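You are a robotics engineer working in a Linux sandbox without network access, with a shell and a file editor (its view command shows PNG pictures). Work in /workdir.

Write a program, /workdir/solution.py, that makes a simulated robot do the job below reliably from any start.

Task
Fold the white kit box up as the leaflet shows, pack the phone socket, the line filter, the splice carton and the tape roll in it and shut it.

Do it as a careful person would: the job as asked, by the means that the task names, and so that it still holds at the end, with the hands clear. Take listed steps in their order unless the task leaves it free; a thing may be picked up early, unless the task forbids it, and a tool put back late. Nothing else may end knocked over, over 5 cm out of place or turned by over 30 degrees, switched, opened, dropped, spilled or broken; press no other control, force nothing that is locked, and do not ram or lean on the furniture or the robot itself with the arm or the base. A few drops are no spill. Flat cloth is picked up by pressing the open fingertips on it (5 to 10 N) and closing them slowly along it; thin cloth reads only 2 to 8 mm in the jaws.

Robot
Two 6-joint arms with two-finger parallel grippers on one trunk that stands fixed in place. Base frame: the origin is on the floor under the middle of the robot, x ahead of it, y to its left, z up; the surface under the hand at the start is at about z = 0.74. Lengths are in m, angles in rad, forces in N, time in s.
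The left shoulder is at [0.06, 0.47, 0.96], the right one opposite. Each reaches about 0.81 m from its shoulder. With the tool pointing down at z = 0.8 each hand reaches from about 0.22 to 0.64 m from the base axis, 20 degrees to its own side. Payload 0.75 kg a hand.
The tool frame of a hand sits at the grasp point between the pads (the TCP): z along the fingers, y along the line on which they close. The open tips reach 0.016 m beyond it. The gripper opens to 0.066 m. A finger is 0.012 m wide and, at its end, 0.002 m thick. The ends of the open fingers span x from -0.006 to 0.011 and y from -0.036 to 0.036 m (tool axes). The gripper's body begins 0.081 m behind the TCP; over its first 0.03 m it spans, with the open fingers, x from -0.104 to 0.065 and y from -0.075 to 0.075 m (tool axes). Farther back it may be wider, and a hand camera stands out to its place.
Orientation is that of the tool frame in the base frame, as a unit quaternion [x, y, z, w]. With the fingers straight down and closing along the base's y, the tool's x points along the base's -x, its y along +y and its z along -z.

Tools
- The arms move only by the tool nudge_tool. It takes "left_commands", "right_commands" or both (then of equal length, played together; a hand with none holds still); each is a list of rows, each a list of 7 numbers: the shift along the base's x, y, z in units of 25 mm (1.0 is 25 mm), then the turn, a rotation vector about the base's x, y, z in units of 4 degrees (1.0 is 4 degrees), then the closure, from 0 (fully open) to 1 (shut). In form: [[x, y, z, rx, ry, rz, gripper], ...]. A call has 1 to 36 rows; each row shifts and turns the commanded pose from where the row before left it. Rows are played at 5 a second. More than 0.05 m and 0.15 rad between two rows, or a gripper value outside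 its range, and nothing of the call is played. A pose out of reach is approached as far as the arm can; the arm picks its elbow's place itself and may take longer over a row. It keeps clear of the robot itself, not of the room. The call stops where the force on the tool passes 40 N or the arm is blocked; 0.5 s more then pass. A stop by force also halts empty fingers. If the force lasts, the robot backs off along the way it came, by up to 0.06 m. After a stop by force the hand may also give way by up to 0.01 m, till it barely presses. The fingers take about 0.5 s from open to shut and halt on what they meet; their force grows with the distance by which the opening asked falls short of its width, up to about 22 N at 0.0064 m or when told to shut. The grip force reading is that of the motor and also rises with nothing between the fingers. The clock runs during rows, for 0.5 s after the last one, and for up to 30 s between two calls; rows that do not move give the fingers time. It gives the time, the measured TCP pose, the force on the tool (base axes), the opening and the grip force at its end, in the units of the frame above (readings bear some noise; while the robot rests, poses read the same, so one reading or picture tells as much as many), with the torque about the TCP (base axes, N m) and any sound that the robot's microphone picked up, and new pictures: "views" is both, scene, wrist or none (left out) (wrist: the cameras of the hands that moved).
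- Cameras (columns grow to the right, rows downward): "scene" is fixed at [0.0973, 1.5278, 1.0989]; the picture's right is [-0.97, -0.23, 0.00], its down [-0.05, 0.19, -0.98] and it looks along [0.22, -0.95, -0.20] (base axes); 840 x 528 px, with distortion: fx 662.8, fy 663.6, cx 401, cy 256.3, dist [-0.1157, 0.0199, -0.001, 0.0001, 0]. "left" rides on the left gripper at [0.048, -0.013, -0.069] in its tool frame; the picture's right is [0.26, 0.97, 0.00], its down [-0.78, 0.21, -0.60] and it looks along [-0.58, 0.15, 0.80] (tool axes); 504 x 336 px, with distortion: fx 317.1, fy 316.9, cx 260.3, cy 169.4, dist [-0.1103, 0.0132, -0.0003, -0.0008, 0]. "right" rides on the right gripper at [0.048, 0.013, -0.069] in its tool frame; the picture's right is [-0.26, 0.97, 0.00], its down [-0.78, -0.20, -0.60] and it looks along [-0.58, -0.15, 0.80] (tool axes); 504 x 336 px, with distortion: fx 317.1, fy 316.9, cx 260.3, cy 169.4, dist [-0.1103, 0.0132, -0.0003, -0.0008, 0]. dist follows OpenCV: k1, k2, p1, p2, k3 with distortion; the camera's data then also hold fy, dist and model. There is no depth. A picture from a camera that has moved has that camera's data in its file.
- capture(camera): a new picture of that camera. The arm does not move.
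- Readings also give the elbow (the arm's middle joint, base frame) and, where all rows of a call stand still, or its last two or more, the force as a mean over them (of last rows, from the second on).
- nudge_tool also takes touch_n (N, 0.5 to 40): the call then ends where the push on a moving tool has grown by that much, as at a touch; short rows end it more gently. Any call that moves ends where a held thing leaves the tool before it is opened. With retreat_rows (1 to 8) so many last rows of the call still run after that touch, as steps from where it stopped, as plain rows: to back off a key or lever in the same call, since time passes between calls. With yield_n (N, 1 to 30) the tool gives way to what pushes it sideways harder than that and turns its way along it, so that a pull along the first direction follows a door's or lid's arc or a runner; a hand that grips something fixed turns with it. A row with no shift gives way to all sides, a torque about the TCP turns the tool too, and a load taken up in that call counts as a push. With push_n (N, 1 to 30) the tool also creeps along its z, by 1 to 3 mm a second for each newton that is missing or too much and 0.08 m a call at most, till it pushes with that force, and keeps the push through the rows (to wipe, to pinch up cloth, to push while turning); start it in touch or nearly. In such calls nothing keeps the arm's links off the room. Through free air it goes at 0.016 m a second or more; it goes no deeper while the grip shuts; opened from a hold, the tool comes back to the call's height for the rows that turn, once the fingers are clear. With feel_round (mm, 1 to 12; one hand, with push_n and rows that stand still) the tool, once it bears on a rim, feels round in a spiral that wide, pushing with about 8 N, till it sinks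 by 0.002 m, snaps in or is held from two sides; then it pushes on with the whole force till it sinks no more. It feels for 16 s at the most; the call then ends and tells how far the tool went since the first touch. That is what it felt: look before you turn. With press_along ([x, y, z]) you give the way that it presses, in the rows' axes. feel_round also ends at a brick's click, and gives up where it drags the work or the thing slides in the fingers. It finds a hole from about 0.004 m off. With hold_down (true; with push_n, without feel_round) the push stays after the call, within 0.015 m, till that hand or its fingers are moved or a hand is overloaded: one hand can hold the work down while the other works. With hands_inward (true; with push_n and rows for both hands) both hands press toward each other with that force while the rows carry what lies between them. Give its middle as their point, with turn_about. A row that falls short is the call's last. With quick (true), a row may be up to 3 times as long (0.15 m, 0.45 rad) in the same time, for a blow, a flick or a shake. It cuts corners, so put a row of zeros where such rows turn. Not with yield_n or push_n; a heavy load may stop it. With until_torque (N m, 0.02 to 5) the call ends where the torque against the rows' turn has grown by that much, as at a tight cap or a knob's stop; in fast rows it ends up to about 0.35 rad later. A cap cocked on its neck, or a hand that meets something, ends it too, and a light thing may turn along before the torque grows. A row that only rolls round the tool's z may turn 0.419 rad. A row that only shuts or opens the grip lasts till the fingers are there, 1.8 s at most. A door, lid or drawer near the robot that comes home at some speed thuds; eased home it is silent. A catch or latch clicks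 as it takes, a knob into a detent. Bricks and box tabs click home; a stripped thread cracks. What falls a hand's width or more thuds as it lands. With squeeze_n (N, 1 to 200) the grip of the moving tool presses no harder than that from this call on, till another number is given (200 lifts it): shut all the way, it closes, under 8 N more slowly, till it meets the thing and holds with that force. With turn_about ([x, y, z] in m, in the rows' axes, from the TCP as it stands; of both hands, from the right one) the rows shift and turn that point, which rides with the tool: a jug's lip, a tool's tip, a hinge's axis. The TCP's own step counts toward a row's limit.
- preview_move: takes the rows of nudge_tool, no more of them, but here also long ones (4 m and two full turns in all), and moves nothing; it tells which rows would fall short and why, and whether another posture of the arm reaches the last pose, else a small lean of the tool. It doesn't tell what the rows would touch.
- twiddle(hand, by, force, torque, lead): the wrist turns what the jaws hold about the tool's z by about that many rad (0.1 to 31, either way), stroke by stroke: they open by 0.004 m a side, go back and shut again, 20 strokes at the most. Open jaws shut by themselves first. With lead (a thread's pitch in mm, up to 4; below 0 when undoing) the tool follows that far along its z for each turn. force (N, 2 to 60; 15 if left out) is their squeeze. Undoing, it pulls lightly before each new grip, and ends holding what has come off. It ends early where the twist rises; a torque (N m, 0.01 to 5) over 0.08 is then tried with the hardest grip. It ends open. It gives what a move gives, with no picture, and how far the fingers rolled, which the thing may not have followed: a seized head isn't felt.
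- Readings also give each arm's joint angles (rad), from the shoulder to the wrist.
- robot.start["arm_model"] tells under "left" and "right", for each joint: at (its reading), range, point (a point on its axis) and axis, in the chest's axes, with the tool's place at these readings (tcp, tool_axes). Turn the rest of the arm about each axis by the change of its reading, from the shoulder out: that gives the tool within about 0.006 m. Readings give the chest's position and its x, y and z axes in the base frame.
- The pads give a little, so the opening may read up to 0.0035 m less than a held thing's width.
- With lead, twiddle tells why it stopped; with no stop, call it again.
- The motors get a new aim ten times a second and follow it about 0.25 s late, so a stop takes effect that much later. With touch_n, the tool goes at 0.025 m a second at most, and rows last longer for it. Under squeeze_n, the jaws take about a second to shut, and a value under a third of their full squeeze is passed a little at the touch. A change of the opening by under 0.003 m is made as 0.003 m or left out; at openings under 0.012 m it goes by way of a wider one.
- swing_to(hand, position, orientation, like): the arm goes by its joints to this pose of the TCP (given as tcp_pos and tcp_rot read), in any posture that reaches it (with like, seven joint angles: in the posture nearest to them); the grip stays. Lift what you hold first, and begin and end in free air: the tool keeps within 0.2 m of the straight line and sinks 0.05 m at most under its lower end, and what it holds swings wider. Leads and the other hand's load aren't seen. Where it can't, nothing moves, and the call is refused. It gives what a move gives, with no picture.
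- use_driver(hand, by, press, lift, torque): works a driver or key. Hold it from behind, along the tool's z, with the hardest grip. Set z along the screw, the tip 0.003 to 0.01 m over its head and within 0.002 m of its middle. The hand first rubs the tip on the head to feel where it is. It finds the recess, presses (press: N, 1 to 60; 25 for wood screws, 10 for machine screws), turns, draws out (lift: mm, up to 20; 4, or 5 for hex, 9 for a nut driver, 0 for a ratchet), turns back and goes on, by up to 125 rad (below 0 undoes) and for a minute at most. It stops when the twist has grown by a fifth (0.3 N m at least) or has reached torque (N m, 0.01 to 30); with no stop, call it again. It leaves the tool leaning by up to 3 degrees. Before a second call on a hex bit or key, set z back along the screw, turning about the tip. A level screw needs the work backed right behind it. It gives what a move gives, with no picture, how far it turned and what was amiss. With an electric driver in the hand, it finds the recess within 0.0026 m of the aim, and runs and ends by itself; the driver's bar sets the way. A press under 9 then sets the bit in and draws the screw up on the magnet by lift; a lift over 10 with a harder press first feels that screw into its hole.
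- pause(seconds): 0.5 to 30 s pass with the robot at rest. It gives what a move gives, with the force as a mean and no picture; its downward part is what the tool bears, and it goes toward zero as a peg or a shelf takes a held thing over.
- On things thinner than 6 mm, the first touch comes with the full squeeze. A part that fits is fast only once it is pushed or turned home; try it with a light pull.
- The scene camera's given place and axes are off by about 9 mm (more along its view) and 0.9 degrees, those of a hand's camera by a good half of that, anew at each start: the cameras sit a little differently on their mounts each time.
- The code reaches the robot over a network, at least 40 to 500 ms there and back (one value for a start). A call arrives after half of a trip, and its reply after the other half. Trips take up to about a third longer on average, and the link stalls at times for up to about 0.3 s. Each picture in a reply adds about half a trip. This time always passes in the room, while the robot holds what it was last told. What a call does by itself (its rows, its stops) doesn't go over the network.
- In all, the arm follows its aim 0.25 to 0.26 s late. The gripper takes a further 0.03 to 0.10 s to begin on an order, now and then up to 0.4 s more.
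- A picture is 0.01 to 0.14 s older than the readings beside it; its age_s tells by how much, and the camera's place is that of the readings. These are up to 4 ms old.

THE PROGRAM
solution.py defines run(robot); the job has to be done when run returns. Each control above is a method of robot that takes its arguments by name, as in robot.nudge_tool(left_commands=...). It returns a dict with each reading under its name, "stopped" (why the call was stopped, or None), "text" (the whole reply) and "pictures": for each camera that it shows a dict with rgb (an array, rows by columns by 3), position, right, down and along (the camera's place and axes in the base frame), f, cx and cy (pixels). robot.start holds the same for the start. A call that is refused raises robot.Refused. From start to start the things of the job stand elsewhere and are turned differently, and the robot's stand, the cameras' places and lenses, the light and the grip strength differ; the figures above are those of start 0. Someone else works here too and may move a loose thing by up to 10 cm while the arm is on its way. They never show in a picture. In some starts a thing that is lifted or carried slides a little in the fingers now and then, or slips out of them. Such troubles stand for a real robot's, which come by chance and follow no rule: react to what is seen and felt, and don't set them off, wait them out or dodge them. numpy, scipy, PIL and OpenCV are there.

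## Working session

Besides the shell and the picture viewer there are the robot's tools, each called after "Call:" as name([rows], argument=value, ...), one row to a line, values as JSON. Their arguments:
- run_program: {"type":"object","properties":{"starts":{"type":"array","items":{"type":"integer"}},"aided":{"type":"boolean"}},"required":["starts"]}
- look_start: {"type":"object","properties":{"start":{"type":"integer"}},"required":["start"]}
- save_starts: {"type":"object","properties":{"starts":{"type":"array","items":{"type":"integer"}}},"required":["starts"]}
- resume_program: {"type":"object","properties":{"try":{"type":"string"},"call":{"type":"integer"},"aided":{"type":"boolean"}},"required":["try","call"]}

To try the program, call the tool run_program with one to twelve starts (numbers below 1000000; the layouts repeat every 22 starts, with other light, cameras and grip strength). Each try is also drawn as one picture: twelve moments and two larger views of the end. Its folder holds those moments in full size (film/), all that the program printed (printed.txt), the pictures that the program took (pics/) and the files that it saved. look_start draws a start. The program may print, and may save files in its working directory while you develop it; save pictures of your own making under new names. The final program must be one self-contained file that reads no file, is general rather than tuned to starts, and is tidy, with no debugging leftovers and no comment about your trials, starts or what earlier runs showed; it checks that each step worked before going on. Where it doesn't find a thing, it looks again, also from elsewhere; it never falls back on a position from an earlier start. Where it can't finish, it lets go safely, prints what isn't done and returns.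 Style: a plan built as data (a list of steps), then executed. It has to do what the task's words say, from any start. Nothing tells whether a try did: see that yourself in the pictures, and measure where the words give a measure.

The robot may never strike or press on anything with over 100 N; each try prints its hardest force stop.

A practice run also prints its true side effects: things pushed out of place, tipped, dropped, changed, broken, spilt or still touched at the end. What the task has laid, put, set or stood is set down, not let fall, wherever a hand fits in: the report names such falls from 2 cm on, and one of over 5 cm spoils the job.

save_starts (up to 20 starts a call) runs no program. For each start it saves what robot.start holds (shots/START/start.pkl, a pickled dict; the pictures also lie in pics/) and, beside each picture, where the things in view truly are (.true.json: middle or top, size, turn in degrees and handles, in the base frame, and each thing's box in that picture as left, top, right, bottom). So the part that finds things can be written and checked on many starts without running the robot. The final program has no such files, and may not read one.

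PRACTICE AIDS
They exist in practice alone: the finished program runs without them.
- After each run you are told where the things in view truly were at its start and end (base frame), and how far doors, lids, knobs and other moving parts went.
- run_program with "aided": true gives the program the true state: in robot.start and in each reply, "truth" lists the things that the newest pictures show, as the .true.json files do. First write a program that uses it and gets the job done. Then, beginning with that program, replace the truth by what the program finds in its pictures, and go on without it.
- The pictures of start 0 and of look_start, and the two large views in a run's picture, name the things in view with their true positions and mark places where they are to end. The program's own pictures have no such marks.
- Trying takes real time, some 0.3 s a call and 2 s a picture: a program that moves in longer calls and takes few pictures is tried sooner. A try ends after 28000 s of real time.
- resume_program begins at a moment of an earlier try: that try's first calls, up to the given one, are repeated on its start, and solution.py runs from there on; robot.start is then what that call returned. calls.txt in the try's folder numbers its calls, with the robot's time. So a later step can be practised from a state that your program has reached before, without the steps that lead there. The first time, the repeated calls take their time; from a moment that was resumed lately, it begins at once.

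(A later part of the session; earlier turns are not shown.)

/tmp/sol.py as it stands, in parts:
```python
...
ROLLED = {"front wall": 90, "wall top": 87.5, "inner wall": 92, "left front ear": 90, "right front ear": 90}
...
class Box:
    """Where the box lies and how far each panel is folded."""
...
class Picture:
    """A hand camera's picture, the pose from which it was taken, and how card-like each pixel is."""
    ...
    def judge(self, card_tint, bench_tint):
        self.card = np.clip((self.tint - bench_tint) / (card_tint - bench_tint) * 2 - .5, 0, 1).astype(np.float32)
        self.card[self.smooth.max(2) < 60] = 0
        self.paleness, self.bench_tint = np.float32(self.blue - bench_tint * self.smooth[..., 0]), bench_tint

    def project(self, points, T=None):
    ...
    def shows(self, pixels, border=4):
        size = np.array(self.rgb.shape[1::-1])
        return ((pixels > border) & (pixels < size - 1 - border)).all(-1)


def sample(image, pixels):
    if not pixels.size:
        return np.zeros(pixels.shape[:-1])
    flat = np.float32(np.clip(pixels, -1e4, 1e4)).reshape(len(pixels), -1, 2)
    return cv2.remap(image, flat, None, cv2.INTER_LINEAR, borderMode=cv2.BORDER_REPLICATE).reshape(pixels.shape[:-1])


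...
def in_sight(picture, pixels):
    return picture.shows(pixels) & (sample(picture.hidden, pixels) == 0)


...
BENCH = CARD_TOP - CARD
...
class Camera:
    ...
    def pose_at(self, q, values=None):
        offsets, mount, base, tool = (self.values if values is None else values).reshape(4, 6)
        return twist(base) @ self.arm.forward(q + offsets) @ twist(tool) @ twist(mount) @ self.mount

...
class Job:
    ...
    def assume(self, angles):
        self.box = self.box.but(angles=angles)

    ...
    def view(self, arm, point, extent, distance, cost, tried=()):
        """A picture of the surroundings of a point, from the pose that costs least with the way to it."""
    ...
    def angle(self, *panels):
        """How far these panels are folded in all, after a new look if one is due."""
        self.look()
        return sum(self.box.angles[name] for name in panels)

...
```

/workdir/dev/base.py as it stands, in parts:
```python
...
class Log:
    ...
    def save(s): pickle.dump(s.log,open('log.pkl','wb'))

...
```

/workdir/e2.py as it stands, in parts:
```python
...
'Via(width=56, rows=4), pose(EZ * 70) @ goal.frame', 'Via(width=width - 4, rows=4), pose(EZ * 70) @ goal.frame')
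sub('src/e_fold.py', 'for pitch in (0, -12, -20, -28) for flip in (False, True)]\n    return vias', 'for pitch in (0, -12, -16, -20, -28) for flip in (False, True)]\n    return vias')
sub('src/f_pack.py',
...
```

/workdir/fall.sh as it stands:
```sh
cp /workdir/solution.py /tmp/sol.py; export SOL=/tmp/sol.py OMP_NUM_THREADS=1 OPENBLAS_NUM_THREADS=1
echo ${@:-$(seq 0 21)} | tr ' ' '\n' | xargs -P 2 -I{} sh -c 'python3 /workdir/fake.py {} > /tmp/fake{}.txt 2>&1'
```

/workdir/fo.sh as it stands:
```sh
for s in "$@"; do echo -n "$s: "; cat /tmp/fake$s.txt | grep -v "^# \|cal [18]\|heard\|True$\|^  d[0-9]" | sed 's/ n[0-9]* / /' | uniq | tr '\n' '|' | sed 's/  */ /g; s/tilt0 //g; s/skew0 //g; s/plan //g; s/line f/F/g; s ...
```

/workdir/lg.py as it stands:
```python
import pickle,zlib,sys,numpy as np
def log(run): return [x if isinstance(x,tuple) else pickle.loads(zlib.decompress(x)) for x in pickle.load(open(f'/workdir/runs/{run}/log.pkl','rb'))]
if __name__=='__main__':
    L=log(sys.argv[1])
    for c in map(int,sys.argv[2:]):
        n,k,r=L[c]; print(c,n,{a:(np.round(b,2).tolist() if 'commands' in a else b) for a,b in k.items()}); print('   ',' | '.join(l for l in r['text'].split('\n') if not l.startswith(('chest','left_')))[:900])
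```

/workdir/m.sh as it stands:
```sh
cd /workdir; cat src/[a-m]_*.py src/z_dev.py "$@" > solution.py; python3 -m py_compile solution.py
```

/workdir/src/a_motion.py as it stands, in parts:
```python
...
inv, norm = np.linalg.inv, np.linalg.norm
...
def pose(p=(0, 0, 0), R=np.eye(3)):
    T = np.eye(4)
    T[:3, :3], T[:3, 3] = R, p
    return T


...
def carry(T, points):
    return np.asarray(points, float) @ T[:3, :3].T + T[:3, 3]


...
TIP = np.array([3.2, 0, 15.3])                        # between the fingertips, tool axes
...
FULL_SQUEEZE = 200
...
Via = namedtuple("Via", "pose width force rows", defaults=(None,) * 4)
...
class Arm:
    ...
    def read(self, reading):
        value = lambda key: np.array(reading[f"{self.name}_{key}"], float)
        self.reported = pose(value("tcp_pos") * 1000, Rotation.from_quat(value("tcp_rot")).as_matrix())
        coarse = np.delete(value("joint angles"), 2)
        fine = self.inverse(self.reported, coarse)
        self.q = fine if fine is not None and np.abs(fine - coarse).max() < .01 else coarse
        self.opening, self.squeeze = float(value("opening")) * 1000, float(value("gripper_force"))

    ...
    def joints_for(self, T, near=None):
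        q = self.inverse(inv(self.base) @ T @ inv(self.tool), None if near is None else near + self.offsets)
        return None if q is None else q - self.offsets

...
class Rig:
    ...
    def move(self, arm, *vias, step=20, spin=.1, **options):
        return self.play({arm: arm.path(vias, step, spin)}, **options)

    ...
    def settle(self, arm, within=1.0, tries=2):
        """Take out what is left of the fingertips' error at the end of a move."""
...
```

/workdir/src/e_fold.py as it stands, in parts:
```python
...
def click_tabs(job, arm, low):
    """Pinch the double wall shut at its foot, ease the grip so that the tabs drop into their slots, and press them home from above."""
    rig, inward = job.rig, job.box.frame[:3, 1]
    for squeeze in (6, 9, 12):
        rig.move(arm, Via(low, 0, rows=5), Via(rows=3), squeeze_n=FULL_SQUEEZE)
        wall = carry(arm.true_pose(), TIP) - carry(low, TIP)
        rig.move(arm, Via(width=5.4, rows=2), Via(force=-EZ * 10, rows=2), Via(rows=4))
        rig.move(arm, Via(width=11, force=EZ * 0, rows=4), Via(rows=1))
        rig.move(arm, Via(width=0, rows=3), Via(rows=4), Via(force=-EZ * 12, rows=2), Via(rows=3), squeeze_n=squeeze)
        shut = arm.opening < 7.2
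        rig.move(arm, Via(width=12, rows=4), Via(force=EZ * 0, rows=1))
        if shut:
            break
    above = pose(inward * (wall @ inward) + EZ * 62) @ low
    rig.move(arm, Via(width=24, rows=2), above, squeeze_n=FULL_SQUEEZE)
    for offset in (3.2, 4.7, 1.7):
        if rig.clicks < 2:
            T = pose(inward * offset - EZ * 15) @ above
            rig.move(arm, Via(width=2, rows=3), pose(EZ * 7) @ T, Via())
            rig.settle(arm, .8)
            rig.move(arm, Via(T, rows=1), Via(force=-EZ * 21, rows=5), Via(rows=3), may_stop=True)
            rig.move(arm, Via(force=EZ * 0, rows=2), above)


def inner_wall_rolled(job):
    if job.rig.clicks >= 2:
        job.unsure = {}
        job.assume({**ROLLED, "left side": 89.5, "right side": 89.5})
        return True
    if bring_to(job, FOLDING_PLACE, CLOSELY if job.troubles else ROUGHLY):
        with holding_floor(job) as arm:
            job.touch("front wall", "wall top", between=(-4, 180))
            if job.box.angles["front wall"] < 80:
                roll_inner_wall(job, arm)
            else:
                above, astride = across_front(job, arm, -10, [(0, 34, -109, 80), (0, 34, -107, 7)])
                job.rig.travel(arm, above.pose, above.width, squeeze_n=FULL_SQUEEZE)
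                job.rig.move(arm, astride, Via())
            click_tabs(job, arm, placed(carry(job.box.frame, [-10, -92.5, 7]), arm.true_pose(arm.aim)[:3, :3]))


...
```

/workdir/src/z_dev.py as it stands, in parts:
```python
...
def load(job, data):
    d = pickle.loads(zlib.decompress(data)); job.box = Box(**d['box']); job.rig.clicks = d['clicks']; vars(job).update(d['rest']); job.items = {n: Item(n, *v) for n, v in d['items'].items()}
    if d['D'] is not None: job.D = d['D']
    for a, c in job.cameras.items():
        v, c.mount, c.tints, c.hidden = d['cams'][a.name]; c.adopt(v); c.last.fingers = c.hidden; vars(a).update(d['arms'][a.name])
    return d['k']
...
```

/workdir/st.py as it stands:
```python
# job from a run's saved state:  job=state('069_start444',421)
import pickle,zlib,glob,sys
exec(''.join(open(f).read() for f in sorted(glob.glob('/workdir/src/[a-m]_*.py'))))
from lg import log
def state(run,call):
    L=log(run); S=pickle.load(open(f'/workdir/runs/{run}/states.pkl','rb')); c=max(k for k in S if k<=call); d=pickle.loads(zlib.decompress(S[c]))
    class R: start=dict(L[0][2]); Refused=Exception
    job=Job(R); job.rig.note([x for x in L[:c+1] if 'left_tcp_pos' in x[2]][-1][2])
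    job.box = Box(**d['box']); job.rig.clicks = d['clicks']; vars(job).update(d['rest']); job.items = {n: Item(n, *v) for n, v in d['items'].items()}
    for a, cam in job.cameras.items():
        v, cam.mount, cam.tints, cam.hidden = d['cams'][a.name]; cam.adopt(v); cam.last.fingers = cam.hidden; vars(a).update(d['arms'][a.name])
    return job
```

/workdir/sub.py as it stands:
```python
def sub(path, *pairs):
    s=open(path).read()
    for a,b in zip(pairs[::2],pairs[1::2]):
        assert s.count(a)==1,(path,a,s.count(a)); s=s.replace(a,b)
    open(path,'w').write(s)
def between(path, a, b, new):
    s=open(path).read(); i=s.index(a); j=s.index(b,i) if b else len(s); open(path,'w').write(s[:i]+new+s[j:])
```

```bash
cd /workdir; cat > /tmp/ed.py <<'EOF'
from sub import sub
sub('src/e_fold.py',
'''    rig.move(arm, Via(width=24, rows=2), above, squeeze_n=FULL_SQUEEZE)
    for offset''','''    rig.move(arm, Via(width=24, rows=2), above, Via(), squeeze_n=FULL_SQUEEZE)
    rig.settle(arm, 3.5, 3)
    for offset''',
'''def inner_wall_rolled(job):
    if job.rig.clicks >= 2:
        job.unsure = {}
        job.assume({**ROLLED, "left side": 89.5, "right side": 89.5})
        return True
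''','''def front_wall_stands(job):
    """Whether the bench shows just in front of the box, where a wall that has sprung back would hang."""
    strip = carry(job.box.frame, [(x, y, 40) for x in range(-60, 61, 4) for y in range(-130, -111, 3)])
    picture = job.view(job.left, strip.mean(0), 10, 270, lambda T: 3 * T[2, 2])
    pixels = picture.project(strip)
    card = sample(picture.card, pixels)[in_sight(picture, pixels)]
    return (card < .5).sum() > .7 * len(card) + 10 or job.angle("front wall") > 80


def inner_wall_rolled(job):
    """The wall is home when both tabs have clicked and it still stands with the hands off."""
    if job.rig.clicks >= 2:
        if front_wall_stands(job):
            job.unsure = {}
            job.assume({**ROLLED, "left side": 89.5, "right side": 89.5})
            return True
        job.rig.clicks = 0
''')
EOF
PYTHONPATH=/workdir python3 /tmp/ed.py
cat > an66.py <<'EOF'
exec(open('st.py').read())
import re
def seq(d):
    f=open(d+'/looks.seq','rb')
    while True:
        try: yield pickle.load(f)
        except EOFError: return
class A: q=np.zeros(6); reported=np.eye(4)
def pic(l):
    p=Picture(dict(rgb=l['rgb'],f=l['focal'][0],fy=l['focal'][1],cx=l['centre'][0],cy=l['centre'][1],dist=l['dist'],right=[1,0,0],down=[0,1,0],along=[0,0,1],position=[0,0,0]),A)
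    p.pose=l['pose']; p.fingers=l['fingers']; p.hidden=p.dark|p.fingers; p.judge(*l['tints']); return p
if __name__=='__main__':
  for d in sorted(glob.glob('runs/070_start*'))+['runs/066_start236']:
    c0=int(re.search(r'tabs home c(\d+)',open(d+'/out.txt').read())[1]); out=[]
    for l in seq(d):
        if l['call']<c0 or l['kind']!='look' or l['call']>c0+110: continue
        p=pic(l); b=Box(**l['box']); strip=carry(b.frame,[(x,y,40) for x in range(-60,61,4) for y in range(-130,-111,3)])
        px=p.project(strip); card=sample(p.card,px)[in_sight(p,px)]
        if len(card)>40: out.append(f"FW{l['true']['angles']['front wall']:.0f}:{(card<.5).mean():.2f}/{len(card)}@{carry(inv(b.frame),p.pose[:3,3])[1]:.0f}")
    print(d[5:],*out)
EOF
python3 an66.py; ls runs/071_start670/pics | grep png | tail -48 | tr '\n' ' '
```

```text
070_start550 FW9:0.02/200@-120 FW90:1.00/165@24 FW90:1.00/111@133 FW90:0.53/147@357
070_start551 FW9:0.00/198@-86 FW49:0.19/188@-66 FW49:0.14/217@-154 FW50:0.26/123@-58 FW50:0.09/217@-169
070_start552 FW9:0.00/122@-29 FW90:1.00/215@74 FW90:1.00/87@-55
070_start554 FW9:0.00/217@40 FW90:1.00/217@-42 FW90:1.00/217@99 FW90:1.00/217@56
070_start555 FW9:0.00/149@-54 FW90:1.00/217@145 FW90:1.00/217@68 FW90:0.54/189@348 FW90:1.00/65@44
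070_start560 FW9:0.01/135@-60 FW90:1.00/217@98 FW90:1.00/168@97 FW90:0.95/175@281
070_start561 FW9:0.00/217@-82 FW90:1.00/217@122 FW90:0.81/140@98
070_start562 FW9:0.00/195@-120 FW90:1.00/184@21 FW90:0.71/217@252
070_start565 FW9:0.06/217@-111 FW90:1.00/217@-17 FW90:1.00/126@15 FW90:1.00/139@100
070_start566 FW9:0.00/217@-65 FW90:1.00/217@-122 FW90:1.00/195@-39 FW90:1.00/217@-14 FW90:1.00/217@109 FW90:1.00/191@102 FW90:0.71/217@168
070_start568 FW9:0.00/217@-63 FW90:1.00/217@143 FW90:1.00/217@143 FW90:0.52/163@342
070_start570 FW9:0.00/186@-112 FW90:0.72/217@200 FW90:0.81/63@58 FW90:1.00/111@44
346_left.png 347_left.png 348_left.png 349_left.png 360_left.png 361_left.png 363_left.png 374_left.png 385_left.png 386_left.png 388_left.png 397_left.png 409_left.png 412_left.png 424_left.png 439_left.png 440_left.png 457_left.png 486_left.png 506_left.png 522_left.png 523_left.png 525_left.png 537_left.png 539_left.png 550_right.png 552_right.png 559_left.png 561_right.png 562_right.png 565_right.png 574_left.png 576_right.png 577_right.png 579_right.png 588_left.png 590_right.png 592_left.png 595_left.png 603_left.png 605_left.png 613_right.png 615_right.png 625_left.png 627_left.png 634_left.png 635_left.png 651_left.png Traceback (most recent call last):
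  File "/workdir/an66.py", line 15, in <module>
    for l in seq(d):
             ~~~^^^
  File "/workdir/an66.py", line 4, in seq
    f=open(d+'/looks.seq','rb')
FileNotFoundError: [Errno 2] No such file or directory: 'runs/066_start236/looks.seq'
```

```bash
cd /workdir; python3 - <<'EOF'
from PIL import Image, ImageDraw
ns=['550_right','552_right','559_left','561_right','562_right','565_right','574_left','576_right','577_right','579_right','588_left','590_right']
W=Image.new('RGB',(378*4,252*3))
for i,n in enumerate(ns):
    im=Image.open(f'runs/071_start670/pics/{n}.png').convert('RGB').resize((378,252)); ImageDraw.Draw(im).text((5,5),str(n),fill='red'); W.paste(im,(378*(i%4),252*(i//4)))
W.save('v/a.png')
EOF
```

```text
(no output)
```

View /workdir/v/a.png

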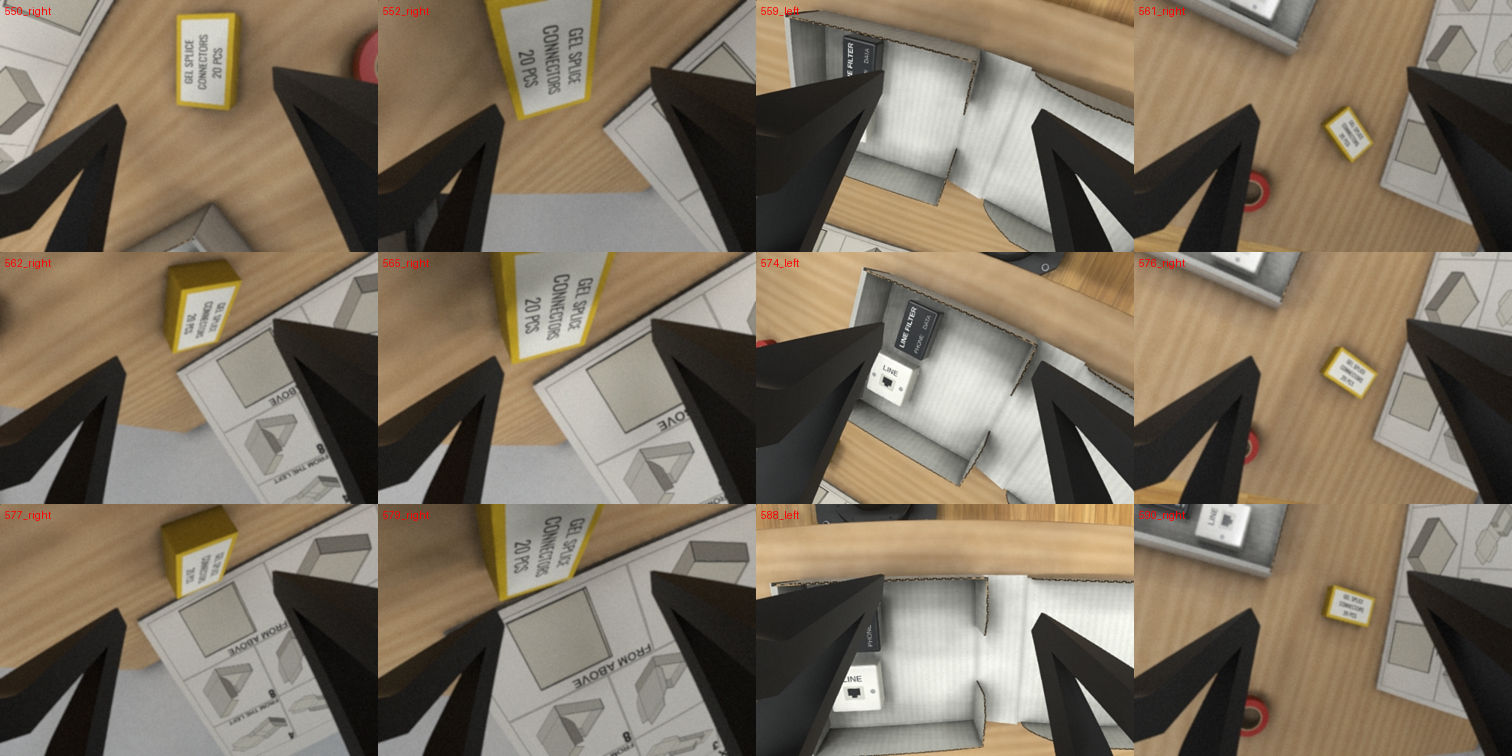

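```bash
cd /workdir; sh m.sh; sh fall.sh 17 7; sh fo.sh 17 7 | cut -c1-400; cat src/[a-m]_*.py > solution.py; python3 -m py_compile solution.py; diff solution.py old/solution_071.py | head -40
```

```text
17: Not done: inner wall rolled and its tabs home; back ears in; back wall and lid up; S socket packed; Filter packed; C carton packed; Toll packed; all four seen in the box; lid still up; lid shut| cal|MB 201 real 28 sim 1637.0000000000005 |||

7: Not done: inner wall rolled and its tabs home; back ears in; back wall and lid up; S socket packed; Filter packed; C carton packed; Toll packed; all four seen in the box; lid still up; lid shut| cal| l F -> 350,636| l S tilt12 -> 470,636| l C tilt45 skew16 -> 398,708| cal|MB 200 real 29 sim 1812.600000000002 |||

1680,1681c1680
<     rig.move(arm, Via(width=24, rows=2), above, Via(), squeeze_n=FULL_SQUEEZE)
<     rig.settle(arm, 3.5, 3)
---
>     rig.move(arm, Via(width=24, rows=2), above, squeeze_n=FULL_SQUEEZE)
1691,1699d1689
< def front_wall_stands(job):
<     """Whether the bench shows just in front of the box, where a wall that has sprung back would hang."""
<     strip = carry(job.box.frame, [(x, y, 40) for x in range(-60, 61, 4) for y in range(-130, -111, 3)])
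<     picture = job.view(job.left, strip.mean(0), 10, 270, lambda T: 3 * T[2, 2])
<     pixels = picture.project(strip)
<     card = sample(picture.card, pixels)[in_sight(picture, pixels)]
<     return (card < .5).sum() > .7 * len(card) + 10 or job.angle("front wall") > 80
< 
< 
1701d1690
<     """The wall is home when both tabs have clicked and it still stands with the hands off."""
1703,1707c1692,1694
<         if front_wall_stands(job):
<             job.unsure = {}
<             job.assume({**ROLLED, "left side": 89.5, "right side": 89.5})
<             return True
<         job.rig.clicks = 0
---
>         job.unsure = {}
>         job.assume({**ROLLED, "left side": 89.5, "right side": 89.5})
>         return True
```

```bash
cd /workdir; cat > an67.py <<'EOF'
exec(open('st.py').read())
import re,copy
for d in sorted(glob.glob('runs/069_start*')+glob.glob('runs/070_start*')):
    m=re.search(r'back ears in c(\d+)',open(d+'/out.txt').read())
    if not m: continue
    job=state(d[5:],int(m[1])); cam=job.cameras[job.left]; job.assume({'front wall':50,'wall top':75,'inner wall':0}); got=[]
    job.picture_from=lambda arm,T: got.append(T)
    strip = carry(job.box.frame, [(x, y, 40) for x in range(-60, 61, 4) for y in range(-130, -111, 3)])
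    for k in range(3): job.view(job.left, strip.mean(0), 10, 270, lambda T: 3 * T[2, 2])
    out=[]
    for T in got:
        C=cam.pose_at(job.left.joints_for(T)); px=cam.last.project(strip,C); vis=cam.last.shows(px)&(sample(cam.hidden,px)==0)
        out.append(f"{vis.sum()}@{np.round(carry(inv(job.box.frame),C[:3,3])).astype(int).tolist()} tipz{carry(T,TIP)[2]-BENCH:.0f}")
    print(d[14:],*out)
EOF
python3 an67.py; grep -n "still_there\|def _\|^exec\|^G\b" fake.py | head -20; tail -22 fake.py | cut -c1-200
```

```text
443 217@[-24, -61, 339] tipz236 217@[-18, -26, 279] tipz179 217@[-5, -1, 319] tipz220
444 217@[-40, -58, 293] tipz206 217@[-23, -66, 324] tipz235 217@[-7, -180, 287] tipz198
446 217@[-39, -61, 303] tipz207 217@[-22, -69, 334] tipz236 217@[-10, -185, 295] tipz198
447 217@[-39, -62, 298] tipz206 217@[-23, -70, 328] tipz235 217@[-11, -182, 290] tipz198
448 217@[-37, -55, 291] tipz206 217@[-20, -63, 322] tipz236 217@[12, -96, 283] tipz198
449 217@[-33, -55, 302] tipz206 217@[-16, -64, 332] tipz235 217@[-7, -189, 293] tipz197
451 217@[-39, -55, 305] tipz206 217@[-21, -63, 336] tipz236 217@[-4, -186, 297] tipz198
453 217@[-40, -59, 296] tipz206 217@[-24, -66, 327] tipz235 217@[-9, -181, 290] tipz197
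454 217@[-43, -62, 296] tipz206 217@[-24, -67, 310] tipz223 217@[-12, -91, 276] tipz187
457 217@[-40, -60, 297] tipz206 217@[-23, -67, 327] tipz236 217@[-8, -182, 290] tipz198
459 217@[-44, -58, 304] tipz206 217@[-27, -65, 336] tipz235 217@[-56, -77, 313] tipz215
461 217@[-41, -56, 293] tipz206 217@[-18, -72, 309] tipz222 217@[-1, -181, 287] tipz197
550 217@[-35, -56, 299] tipz206 217@[-18, -64, 330] tipz236 217@[-6, -186, 291] tipz198
552 217@[-38, -56, 294] tipz206 217@[-19, -72, 310] tipz223 217@[-5, -182, 287] tipz198
554 217@[-39, -60, 303] tipz206 217@[-22, -68, 334] tipz236 217@[-10, -185, 295] tipz198
555 217@[-42, -60, 299] tipz206 217@[-25, -67, 330] tipz235 217@[-7, -182, 292] tipz198
560 217@[-39, -61, 300] tipz206 217@[-22, -68, 331] tipz235 217@[-9, -184, 292] tipz197
561 217@[-39, -60, 299] tipz206 217@[-23, -67, 329] tipz236 217@[-9, -183, 291] tipz198
562 217@[-38, -60, 289] tipz206 217@[-22, -67, 320] tipz235 217@[-6, -181, 282] tipz198
565 217@[-42, -61, 285] tipz206 217@[-20, -70, 301] tipz223 217@[-6, -176, 279] tipz198
566 217@[-37, -59, 284] tipz206 217@[-19, -75, 300] tipz223 217@[-4, -181, 277] tipz198
568 217@[-44, -56, 293] tipz206 217@[-27, -63, 325] tipz236 217@[-2, -178, 288] tipz198
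570 217@[-42, -63, 302] tipz206 217@[-26, -71, 333] tipz236 217@[-14, -181, 295] tipz198
14:    def __init__(s):
38:def _add(c,picture,box,slack): c.views.append((picture,0,0)); c.tints=(.96,.6); return True
39:def _adj(c,box,free): c.misfits=[]; return box
40:def _ff(c): c.hidden=HID[c.arm.name][3]
            s.q[h]=mine.aim.copy(); Q=np.array(Q); v=np.abs(np.diff(Q,axis=0)).max(); m=np.abs(Q[:,4]).min()
            if v>.3 or m<.1 or k.get('quick') or near<205: say(f'   ~ {who} {h} n{len(Q)-1} maxstep {v:.2f} min q4 {m:.2f} near {min(near,999):.0f}',k.get('quick',''))
        s.t+=.2*len(k[moved[0]+'_commands'])+.8
        if 'deliver' in F: m=F['deliver'].f_locals['move']; WORLD[m.goal.name]=m.goal
        return s.rep(moved if k.get('views') else (),'heard: click, click' if 'click_tabs' in F else '')
def _add(c,picture,box,slack): c.views.append((picture,0,0)); c.tints=(.96,.6); return True
def _adj(c,box,free): c.misfits=[]; return box
def _ff(c): c.hidden=HID[c.arm.name][3]
Camera.add_view,Camera.adjust,Camera.find_fingers=_add,_adj,_ff
b=TRUE['white kit box']
def find_blank(job): return Box(b['centre'][0]*1000,b['centre'][1]*1000,b['yaw'])
def locate_box(pictures,box,loose):
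    free=Freedom(box,loose); d=free.doubts(sum(free.promise(p) for p in pictures)).max()
    say(f'  d{d:.1f}' + '+' * (len(pictures) - 1), *[AB[n] for n in loose]) if d>1.1 or len(pictures)>1 else 0
    return Fit(box.but(angles={'wall top':min(box.angles['wall top'],8)} if 'wall top' in loose and len(loose)==1 else {}),1,1,d)
def find_item(p,name,known=None):
    if name not in WORLD: return None,0
    px=p.project(WORLD[name].points()); return WORLD[name],(p.shows(px)&(sample(p.fingers,px)==0)).mean()*.7
def bare_bench(p):
    px=p.project(GRID+EZ*BENCH); return p.shows(px)&(sample(p.fingers,px)==0)&(GRID[...,0]>280)&(GRID[...,0]<600)&(GRID[...,1]>-400)
Job.note_item=_note
run(Fake()); print(''.join(l[:170].rstrip()+'\n' for l in open('out.txt')))
```

Call:
run_program(starts=[672,673,674,675,676,677,678,679,680,681,682,683])

```text
start 672: the program ran to its end; ended at 345 s after 122 calls; force stops 0; side effects: none; picture: runs/072_start672/film.png
truly, at the start (base frame, m): white kit box middle [0.486, 0.17, 0.741], turned 23.0 degrees; phone socket middle [0.322, -0.118, 0.752], turned -173.0 degrees; white kit box inside top [0.485, 0.171, 0.742], turned 23.0 degrees; line filter middle [0.399, -0.183, 0.751], turned 178.0 degrees; splice carton middle [0.417, -0.117, 0.752], turned 1.0 degrees; tape roll middle [0.598, -0.177, 0.749], turned -122.0 degrees; white kit box left side middle [0.377, 0.125, 0.741], turned to 0.0 degrees (shut 90.0, open 0.0); white kit box left back ear middle [0.332, 0.236, 0.741], turned to 0.0 degrees (shut 90.0, open 0.0); white kit box back wall middle [0.439, 0.281, 0.741], turned to -0.0 degrees (shut 90.0, open 0.0); white kit box left front ear middle [0.424, 0.013, 0.741], turned to -0.0 degrees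 (shut 90.0, open 0.0); white kit box front wall middle [0.532, 0.059, 0.741], turned to -0.0 degrees (shut 90.0, open 0.0); white kit box wall top middle [0.543, 0.032, 0.741], turned to -0.0 degrees (shut 90.0, open 0.0); white kit box left lid wing middle [0.293, 0.351, 0.741], turned to 0.0 degrees (shut 90.0, open 0.0); white kit box right side middle [0.594, 0.215, 0.741], turned to 0.0 degrees (shut 90.0, open 0.0); white kit box lid middle [0.394, 0.39, 0.741], turned to 0.0 degrees (shut 90.0, open 0.0); white kit box inner wall middle [0.554, 0.007, 0.741], turned to -0.0 degrees (shut 90.0, open 0.0)
truly, at the end (base frame, m): white kit box middle [0.394, 0.165, 0.741], turned 7.0 degrees; phone socket middle [0.322, -0.118, 0.752], turned -173.0 degrees; white kit box inside top [0.393, 0.166, 0.742], turned 7.0 degrees; line filter middle [0.399, -0.183, 0.751], turned 178.0 degrees; splice carton middle [0.428, 0.626, 0.752], turned 72.0 degrees; tape roll middle [0.598, -0.177, 0.749], turned -122.0 degrees; white kit box left lid wing middle [0.256, 0.391, 0.741], turned to 0.2 degrees (shut 90.0, open 0.0); white kit box left back ear middle [0.28, 0.271, 0.765], turned to -0.3 degrees (shut 90.0, open 0.0); white kit box lid middle [0.364, 0.401, 0.741], turned to 0.0 degrees (shut 90.0, open 0.0); white kit box lid flap middle [0.349, 0.513, 0.741], turned to 0.2 degrees (shut 90.0, open 0.0); white kit box back wall middle [0.378, 0.285, 0.741], turned to -0.0 degrees (shut 90.0, open 0.0); white kit box right lid wing middle [0.471, 0.418, 0.741], turned to 0.6 degrees (shut 90.0, open 0.0); white kit box left side middle [0.295, 0.152, 0.766], turned to 70.8 degrees (shut 90.0, open 0.0); white kit box right back ear middle [0.494, 0.299, 0.742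], turned to 0.5 degrees (shut 90.0, open 0.0); white kit box right side middle [0.51, 0.18, 0.741], turned to 0.6 degrees (shut 90.0, open 0.0); white kit box left front ear middle [0.31, 0.032, 0.765], turned to -0.1 degrees (shut 90.0, open 0.0)
truly, parts that move: white kit box left side turns from 90 (shut) to 0 (open) degrees: 0 at the start, 0 to 135 on the way, 70.8 at the end; white kit box left back ear turns from 90 (shut) to 0 (open) degrees: 0 at the start, -0.4 to 0.1 on the way, -0.3 at the end; white kit box back wall turns from 90 (shut) to 0 (open) degrees: -0 at the start, -0.4 to 0.4 on the way, -0 at the end; white kit box left front ear turns from 90 (shut) to 0 (open) degrees: -0 at the start, -0.1 to -0 on the way, -0.1 at the end; white kit box front wall turns from 90 (shut) to 0 (open) degrees: -0 at the start, -0 to 0.5 on the way, 0.1 at the end; white kit box wall top turns from 90 (shut) to 0 (open) degrees: -0 at the start, -0.1 to 0.1 on the way, 0 at the end; white kit box left lid wing turns from 90 (shut) to 0 (open) degrees: 0 at the start, 0 to 0.2 on the way, 0.2 at the end; white kit box right side turns from 90 (shut) to 0 (open) degrees: 0 at the start, 0 to 0.9 on the way, 0.6 at the end
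Not done: blank in the middle; right hand calibrated; things found; room to fold; right side up; left side upright; left wing up; right wing up; flap up; inner wall's edge raised; box in both hands' reach; right front ear in; left front ear in; front wall up; inner wall creased; inner wall rolled and its tabs home; back ears in; back wall and lid up; phone socket packed; line filter packed; splice carton packed; tape roll packed; all four seen in the box; lid still up; lid shut

start 673: the program ran to its end; ended at 1718 s after 568 calls; force stops 0; side effects: none; picture: runs/072_start673/film.png
truly, at the start (base frame, m): white kit box middle [0.472, 0.229, 0.741], turned 21.0 degrees; phone socket middle [0.477, -0.042, 0.752], turned -12.0 degrees; white kit box inside top [0.472, 0.231, 0.742], turned 21.0 degrees; line filter middle [0.307, 0.066, 0.751], turned -18.0 degrees; tape roll middle [0.606, -0.035, 0.749], turned -33.0 degrees; white kit box back wall middle [0.43, 0.342, 0.741], turned to -0.1 degrees (shut 90.0, open 0.0); white kit box left back ear middle [0.321, 0.301, 0.741], turned to -0.0 degrees (shut 90.0, open 0.0); white kit box left side middle [0.363, 0.188, 0.741], turned to -0.0 degrees (shut 90.0, open 0.0); white kit box lid middle [0.388, 0.452, 0.741], turned to 0.1 degrees (shut 90.0, open 0.0); white kit box left lid wing middle [0.286, 0.417, 0.741], turned to 0.0 degrees (shut 90.0, open 0.0); white kit box right back ear middle [0.539, 0.383, 0.741], turned to -0.0 degrees (shut 90.0, open 0.0); white kit box right side middle [0.582, 0.271, 0.741], turned to -0.0 degrees (shut 90.0, open 0.0); white kit box front wall middle [0.515, 0.116, 0.741], turned to 0.0 degrees (shut 90.0, open 0.0); white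 kit box left front ear middle [0.406, 0.075, 0.741], turned to 0.0 degrees (shut 90.0, open 0.0); white kit box wall top middle [0.525, 0.09, 0.741], turned to -0.0 degrees (shut 90.0, open 0.0); white kit box right lid wing middle [0.489, 0.494, 0.741], turned to 0.0 degrees (shut 90.0, open 0.0)
truly, at the end (base frame, m): white kit box inside top [0.384, 0.12, 0.742], turned 1.0 degrees; white kit box back wall middle [0.383, 0.215, 0.767], turned to 87.8 degrees (shut 90.0, open 0.0); white kit box lid middle [0.384, 0.125, 0.79], turned to 94.1 degrees (shut 90.0, open 0.0); white kit box left lid wing middle [0.297, 0.121, 0.769], turned to 89.9 degrees (shut 90.0, open 0.0); white kit box left side middle [0.293, 0.118, 0.767], turned to 90.1 degrees (shut 90.0, open 0.0); white kit box right lid wing middle [0.47, 0.122, 0.769], turned to 95.7 degrees (shut 90.0, open 0.0); white kit box right side middle [0.475, 0.12, 0.767], turned to 90.9 degrees (shut 90.0, open 0.0); white kit box wall top middle [0.385, 0.026, 0.793], turned to 95.8 degrees (shut 90.0, open 0.0); white kit box lid flap middle [0.385, 0.033, 0.765], turned to 85.8 degrees (shut 90.0, open 0.0); white kit box inner wall middle [0.385, 0.029, 0.767], turned to 83.4 degrees (shut 90.0, open 0.0)
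truly, parts that move: white kit box back wall turns from 90 (shut) to 0 (open) degrees: -0.1 at the start, -1 to 90.5 on the way, 87.8 at the end; white kit box left back ear turns from 90 (shut) to 0 (open) degrees: -0 at the start, -11.2 to 141.8 on the way, 89.5 at the end; white kit box left side turns from 90 (shut) to 0 (open) degrees: -0 at the start, -0 to 143.4 on the way, 90.1 at the end; white kit box lid turns from 90 (shut) to 0 (open) degrees: 0.1 at the start, -0.2 to 94.1 on the way, 94.1 at the end; white kit box left lid wing turns from 90 (shut) to 0 (open) degrees: 0 at the start, 0 to 166.6 on the way, 89.9 at the end; white kit box right back ear turns from 90 (shut) to 0 (open) degrees: -0 at the start, -12.9 to 141.1 on the way, 89.5 at the end; white kit box right side turns from 90 (shut) to 0 (open) degrees: -0 at the start, -0 to 143.6 on the way, 90.9 at the end; white kit box front wall turns from 90 (shut) to 0 (open) degrees: 0 at the start, -0.1 to 94.2 on the way, 89.5 at the end
The box is folded, packed and shut.

start 674: the program ran to its end; ended at 1641 s after 602 calls; force stops 0; side effects: none; picture: runs/072_start674/film.png
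truly, at the start (base frame, m): white kit box middle [0.421, 0.092, 0.741], turned 6.0 degrees; phone socket middle [0.322, -0.235, 0.752], turned -99.0 degrees; white kit box inside top [0.421, 0.093, 0.742], turned 6.0 degrees; line filter middle [0.441, -0.206, 0.751], turned -88.0 degrees; splice carton middle [0.549, -0.219, 0.752], turned -80.0 degrees; tape roll middle [0.652, -0.23, 0.749], turned -173.0 degrees; white kit box left side middle [0.304, 0.079, 0.741], turned to 0.0 degrees (shut 90.0, open 0.0); white kit box left front ear middle [0.318, -0.041, 0.741], turned to -0.0 degrees (shut 90.0, open 0.0); white kit box left back ear middle [0.292, 0.199, 0.741], turned to 0.0 degrees (shut 90.0, open 0.0); white kit box front wall middle [0.434, -0.028, 0.741], turned to -0.0 degrees (shut 90.0, open 0.0); white kit box back wall middle [0.408, 0.212, 0.741], turned to -0.0 degrees (shut 90.0, open 0.0); white kit box wall top middle [0.437, -0.057, 0.741], turned to -0.0 degrees (shut 90.0, open 0.0); white kit box inner wall middle [0.44, -0.084, 0.741], turned to -0.0 degrees (shut 90.0, open 0.0); white kit box right side middle [0.537, 0.104, 0.741], turned to 0.0 degrees (shut 90.0, open 0.0); white kit box right front ear middle [0.55, -0.017, 0.741], turned to -0.0 degrees (shut 90.0, open 0.0); white kit box right back ear middle [0.524, 0.223, 0.741], turned to 0.0 degrees (shut 90.0, open 0.0)
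truly, at the end (base frame, m): white kit box inside top [0.38, 0.115, 0.742], turned 0.0 degrees; white kit box back wall middle [0.379, 0.21, 0.767], turned to 87.8 degrees (shut 90.0, open 0.0); white kit box lid middle [0.38, 0.12, 0.79], turned to 94.1 degrees (shut 90.0, open 0.0); white kit box left lid wing middle [0.293, 0.116, 0.769], turned to 90.3 degrees (shut 90.0, open 0.0); white kit box left side middle [0.289, 0.114, 0.767], turned to 90.7 degrees (shut 90.0, open 0.0); white kit box right lid wing middle [0.467, 0.117, 0.769], turned to 92.0 degrees (shut 90.0, open 0.0); white kit box right side middle [0.47, 0.114, 0.767], turned to 91.2 degrees (shut 90.0, open 0.0); white kit box wall top middle [0.38, 0.021, 0.793], turned to 95.9 degrees (shut 90.0, open 0.0)
truly, parts that move: white kit box left side turns from 90 (shut) to 0 (open) degrees: 0 at the start, 0 to 148.4 on the way, 90.7 at the end; white kit box left front ear turns from 90 (shut) to 0 (open) degrees: -0 at the start, -24.1 to 138.7 on the way, 89.6 at the end; white kit box left back ear turns from 90 (shut) to 0 (open) degrees: 0 at the start, -24 to 135.7 on the way, 89.5 at the end; white kit box front wall turns from 90 (shut) to 0 (open) degrees: -0 at the start, -0.1 to 93.4 on the way, 89.5 at the end; white kit box back wall turns from 90 (shut) to 0 (open) degrees: -0 at the start, -0.9 to 90.5 on the way, 87.8 at the end; white kit box wall top turns from 90 (shut) to 0 (open) degrees: -0 at the start, -0.1 to 101.6 on the way, 95.9 at the end; white kit box inner wall turns from 90 (shut) to 0 (open) degrees: -0 at the start, -0.5 to 105.5 on the way, 83.3 at the end; white kit box right side turns from 90 (shut) to 0 (open) degrees: 0 at the start, 0 to 144.8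 on the way, 91.2 at the end
phone socket packed: the phone socket is no longer under the hand
The box is folded, packed and shut.

start 675: the program ran to its end; ended at 1799 s after 643 calls; force stops 0; side effects: none; picture: runs/072_start675/film.png
truly, at the start (base frame, m): white kit box middle [0.464, 0.047, 0.741], turned -17.0 degrees; phone socket middle [0.365, -0.187, 0.752], turned -84.0 degrees; white kit box inside top [0.465, 0.048, 0.742], turned -17.0 degrees; line filter middle [0.441, -0.154, 0.753], turned -117.0 degrees; splice carton middle [0.525, -0.158, 0.754], turned 58.0 degrees; tape roll middle [0.68, -0.133, 0.749], turned 25.0 degrees; white kit box left side middle [0.352, 0.081, 0.741], turned to -0.0 degrees (shut 90.0, open 0.0); white kit box left back ear middle [0.388, 0.196, 0.741], turned to 0.0 degrees (shut 90.0, open 0.0); white kit box left front ear middle [0.317, -0.035, 0.741], turned to -0.0 degrees (shut 90.0, open 0.0); white kit box inner wall middle [0.412, -0.122, 0.741], turned to 0.0 degrees (shut 90.0, open 0.0); white kit box back wall middle [0.5, 0.162, 0.741], turned to -0.0 degrees (shut 90.0, open 0.0); white kit box front wall middle [0.429, -0.068, 0.741], turned to -0.0 degrees (shut 90.0, open 0.0); white kit box wall top middle [0.421, -0.096, 0.741], turned to -0.0 degrees (shut 90.0, open 0.0); white kit box right front ear middle [0.54, -0.103, 0.741], turned to -0.0 degrees (shut 90.0, open 0.0); white kit box left lid wing middle [0.432, 0.31, 0.741], turned to 0.0 degrees (shut 90.0, open 0.0); white kit box right side middle [0.576, 0.013, 0.741], turned to 0.0 degrees (shut 90.0, open 0.0)
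truly, at the end (base frame, m): white kit box back wall middle [0.385, 0.23, 0.767], turned to 89.3 degrees (shut 90.0, open 0.0); white kit box lid middle [0.383, 0.139, 0.79], turned to 92.5 degrees (shut 90.0, open 0.0); white kit box left lid wing middle [0.296, 0.137, 0.769], turned to 90.6 degrees (shut 90.0, open 0.0); white kit box left side middle [0.293, 0.136, 0.767], turned to 91.0 degrees (shut 90.0, open 0.0); white kit box right lid wing middle [0.468, 0.135, 0.769], turned to 96.8 degrees (shut 90.0, open 0.0); white kit box right side middle [0.474, 0.134, 0.767], turned to 90.3 degrees (shut 90.0, open 0.0); white kit box wall top middle [0.382, 0.042, 0.793], turned to 90.0 degrees (shut 90.0, open 0.0); white kit box lid flap middle [0.382, 0.048, 0.765], turned to 87.7 degrees (shut 90.0, open 0.0); white kit box inner wall middle [0.382, 0.045, 0.767], turned to 89.2 degrees (shut 90.0, open 0.0); white kit box front wall middle [0.382, 0.04, 0.767], turned to 89.5 degrees (shut 90.0, open 0.0)
truly, parts that move: white kit box left side turns from 90 (shut) to 0 (open) degrees: -0 at the start, -0 to 145.4 on the way, 91 at the end; white kit box left back ear turns from 90 (shut) to 0 (open) degrees: 0 at the start, -16.1 to 143.1 on the way, 89.6 at the end; white kit box left front ear turns from 90 (shut) to 0 (open) degrees: -0 at the start, -16.1 to 135.5 on the way, 89.6 at the end; white kit box inner wall turns from 90 (shut) to 0 (open) degrees: 0 at the start, -0.7 to 105.5 on the way, 89.2 at the end; white kit box back wall turns from 90 (shut) to 0 (open) degrees: -0 at the start, -0.7 to 90.5 on the way, 89.3 at the end; white kit box front wall turns from 90 (shut) to 0 (open) degrees: -0 at the start, -0.1 to 93.2 on the way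, 89.5 at the end; white kit box wall top turns from 90 (shut) to 0 (open) degrees: -0 at the start, -0.1 to 101.4 on the way, 90 at the end; white kit box right front ear turns from 90 (shut) to 0 (open) degrees: -0 at the start, -16.4 to 137.1 on the way, 89.6 at the end
phone socket packed: the phone socket is no longer under the hand
The box is folded, packed and shut.

start 676: the program ran to its end; ended at 1602 s after 559 calls; force stops 0; side effects: none; picture: runs/072_start676/film.png
truly, at the start (base frame, m): white kit box middle [0.352, 0.08, 0.741], turned 5.0 degrees; phone socket middle [0.306, -0.151, 0.753], turned 6.0 degrees; white kit box inside top [0.352, 0.082, 0.742], turned 5.0 degrees; line filter middle [0.616, 0.094, 0.751], turned -132.0 degrees; splice carton middle [0.478, -0.124, 0.754], turned 129.0 degrees; tape roll middle [0.663, -0.128, 0.749], turned 175.0 degrees; white kit box inner wall middle [0.368, -0.096, 0.741], turned to -0.0 degrees (shut 90.0, open 0.0); white kit box wall top middle [0.366, -0.068, 0.741], turned to -0.0 degrees (shut 90.0, open 0.0); white kit box front wall middle [0.363, -0.04, 0.741], turned to 0.0 degrees (shut 90.0, open 0.0); white kit box left front ear middle [0.247, -0.051, 0.741], turned to -0.0 degrees (shut 90.0, open 0.0); white kit box right front ear middle [0.479, -0.03, 0.741], turned to -0.0 degrees (shut 90.0, open 0.0); white kit box left side middle [0.236, 0.07, 0.741], turned to -0.0 degrees (shut 90.0, open 0.0); white kit box left back ear middle [0.225, 0.189, 0.741], turned to 0.0 degrees (shut 90.0, open 0.0); white kit box back wall middle [0.341, 0.201, 0.741], turned to 0.0 degrees (shut 90.0, open 0.0); white kit box right side middle [0.469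, 0.091, 0.741], turned to 0.0 degrees (shut 90.0, open 0.0); white kit box left lid wing middle [0.222, 0.311, 0.741], turned to -0.0 degrees (shut 90.0, open 0.0)
truly, at the end (base frame, m): white kit box back wall middle [0.383, 0.225, 0.767], turned to 87.8 degrees (shut 90.0, open 0.0); white kit box lid middle [0.383, 0.135, 0.79], turned to 94.1 degrees (shut 90.0, open 0.0); white kit box left lid wing middle [0.295, 0.131, 0.769], turned to 89.6 degrees (shut 90.0, open 0.0); white kit box left side middle [0.292, 0.129, 0.767], turned to 90.7 degrees (shut 90.0, open 0.0); white kit box right lid wing middle [0.469, 0.132, 0.769], turned to 93.4 degrees (shut 90.0, open 0.0); white kit box right side middle [0.474, 0.129, 0.767], turned to 90.3 degrees (shut 90.0, open 0.0); white kit box wall top middle [0.383, 0.036, 0.793], turned to 88.2 degrees (shut 90.0, open 0.0); white kit box lid flap middle [0.383, 0.043, 0.765], turned to 85.8 degrees (shut 90.0, open 0.0); white kit box inner wall middle [0.383, 0.039, 0.768], turned to 91.0 degrees (shut 90.0, open 0.0)
truly, parts that move: white kit box inner wall turns from 90 (shut) to 0 (open) degrees: -0 at the start, -0.1 to 106.4 on the way, 91 at the end; white kit box wall top turns from 90 (shut) to 0 (open) degrees: -0 at the start, -0.1 to 101.6 on the way, 88.2 at the end; white kit box front wall turns from 90 (shut) to 0 (open) degrees: 0 at the start, -0.1 to 93.2 on the way, 89.5 at the end; white kit box left front ear turns from 90 (shut) to 0 (open) degrees: -0 at the start, -16.8 to 135.7 on the way, 89.6 at the end; white kit box right front ear turns from 90 (shut) to 0 (open) degrees: -0 at the start, -24.5 to 137.3 on the way, 89.6 at the end; white kit box left side turns from 90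 (shut) to 0 (open) degrees: -0 at the start, -0 to 144.9 on the way, 90.7 at the end; white kit box left back ear turns from 90 (shut) to 0 (open) degrees: 0 at the start, -16.8 to 141.8 on the way, 89.5 at the end; white kit box back wall turns from 90 (shut) to 0 (open) degrees: 0 at the start, -2.9 to 90.5 on the way, 87.8 at the end
The box is folded, packed and shut.

start 677: the program ran to its end; ended at 1761 s after 653 calls; force stops 0; side effects: none; picture: runs/072_start677/film.png
truly, at the start (base frame, m): white kit box middle [0.37, 0.104, 0.741], turned -16.0 degrees; phone socket middle [0.334, -0.176, 0.752], turned -156.0 degrees; white kit box inside top [0.37, 0.105, 0.742], turned -16.0 degrees; line filter middle [0.653, -0.176, 0.751], turned -7.0 degrees; splice carton middle [0.448, -0.132, 0.752], turned -95.0 degrees; tape roll middle [0.522, -0.146, 0.749], turned -77.0 degrees; white kit box inner wall middle [0.321, -0.066, 0.741], turned to -0.0 degrees (shut 90.0, open 0.0); white kit box wall top middle [0.329, -0.039, 0.741], turned to -0.0 degrees (shut 90.0, open 0.0); white kit box left front ear middle [0.224, 0.019, 0.741], turned to -0.0 degrees (shut 90.0, open 0.0); white kit box left side middle [0.257, 0.136, 0.741], turned to 0.0 degrees (shut 90.0, open 0.0); white kit box front wall middle [0.337, -0.012, 0.741], turned to -0.0 degrees (shut 90.0, open 0.0); white kit box right front ear middle [0.449, -0.045, 0.741], turned to -0.0 degrees (shut 90.0, open 0.0); white kit box left back ear middle [0.291, 0.252, 0.741], turned to 0.0 degrees (shut 90.0, open 0.0); white kit box back wall middle [0.403, 0.22, 0.741], turned to -0.0 degrees (shut 90.0, open 0.0); white kit box right side middle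 [0.483, 0.072, 0.741], turned to 0.0 degrees (shut 90.0, open 0.0); white kit box right back ear middle [0.515, 0.187, 0.741], turned to 0.0 degrees (shut 90.0, open 0.0)
truly, at the end (base frame, m): white kit box inside top [0.375, 0.117, 0.742], turned -3.0 degrees; white kit box back wall middle [0.381, 0.211, 0.767], turned to 87.8 degrees (shut 90.0, open 0.0); white kit box lid middle [0.376, 0.121, 0.79], turned to 94.1 degrees (shut 90.0, open 0.0); white kit box left lid wing middle [0.288, 0.123, 0.769], turned to 89.6 degrees (shut 90.0, open 0.0); white kit box left side middle [0.285, 0.121, 0.767], turned to 91.1 degrees (shut 90.0, open 0.0); white kit box right lid wing middle [0.46, 0.113, 0.769], turned to 97.3 degrees (shut 90.0, open 0.0); white kit box right side middle [0.466, 0.11, 0.767], turned to 89.7 degrees (shut 90.0, open 0.0); white kit box wall top middle [0.37, 0.023, 0.793], turned to 95.8 degrees (shut 90.0, open 0.0); white kit box lid flap middle [0.37, 0.029, 0.765], turned to 85.8 degrees (shut 90.0, open 0.0); white kit box inner wall middle [0.37, 0.026, 0.767], turned to 83.4 degrees (shut 90.0, open 0.0)
truly, parts that move: white kit box inner wall turns from 90 (shut) to 0 (open) degrees: -0 at the start, -0.5 to 105 on the way, 83.4 at the end; white kit box wall top turns from 90 (shut) to 0 (open) degrees: -0 at the start, -0.1 to 101.4 on the way, 95.8 at the end; white kit box left front ear turns from 90 (shut) to 0 (open) degrees: -0 at the start, -20.3 to 136.8 on the way, 89.6 at the end; white kit box left side turns from 90 (shut) to 0 (open) degrees: 0 at the start, 0 to 146.7 on the way, 91.1 at the end; white kit box front wall turns from 90 (shut) to 0 (open) degrees: -0 at the start, -0.1 to 93.9 on the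 way, 89.5 at the end; white kit box right front ear turns from 90 (shut) to 0 (open) degrees: -0 at the start, -20.3 to 136.7 on the way, 89.6 at the end; white kit box left back ear turns from 90 (shut) to 0 (open) degrees: 0 at the start, -20.6 to 138.5 on the way, 89.5 at the end; white kit box back wall turns from 90 (shut) to 0 (open) degrees: -0 at the start, -1.3 to 90.5 on the way, 87.8 at the end
The box is folded, packed and shut.

start 678: the program ran to its end; ended at 1857 s after 632 calls; force stops 0; side effects: none; picture: runs/072_start678/film.png
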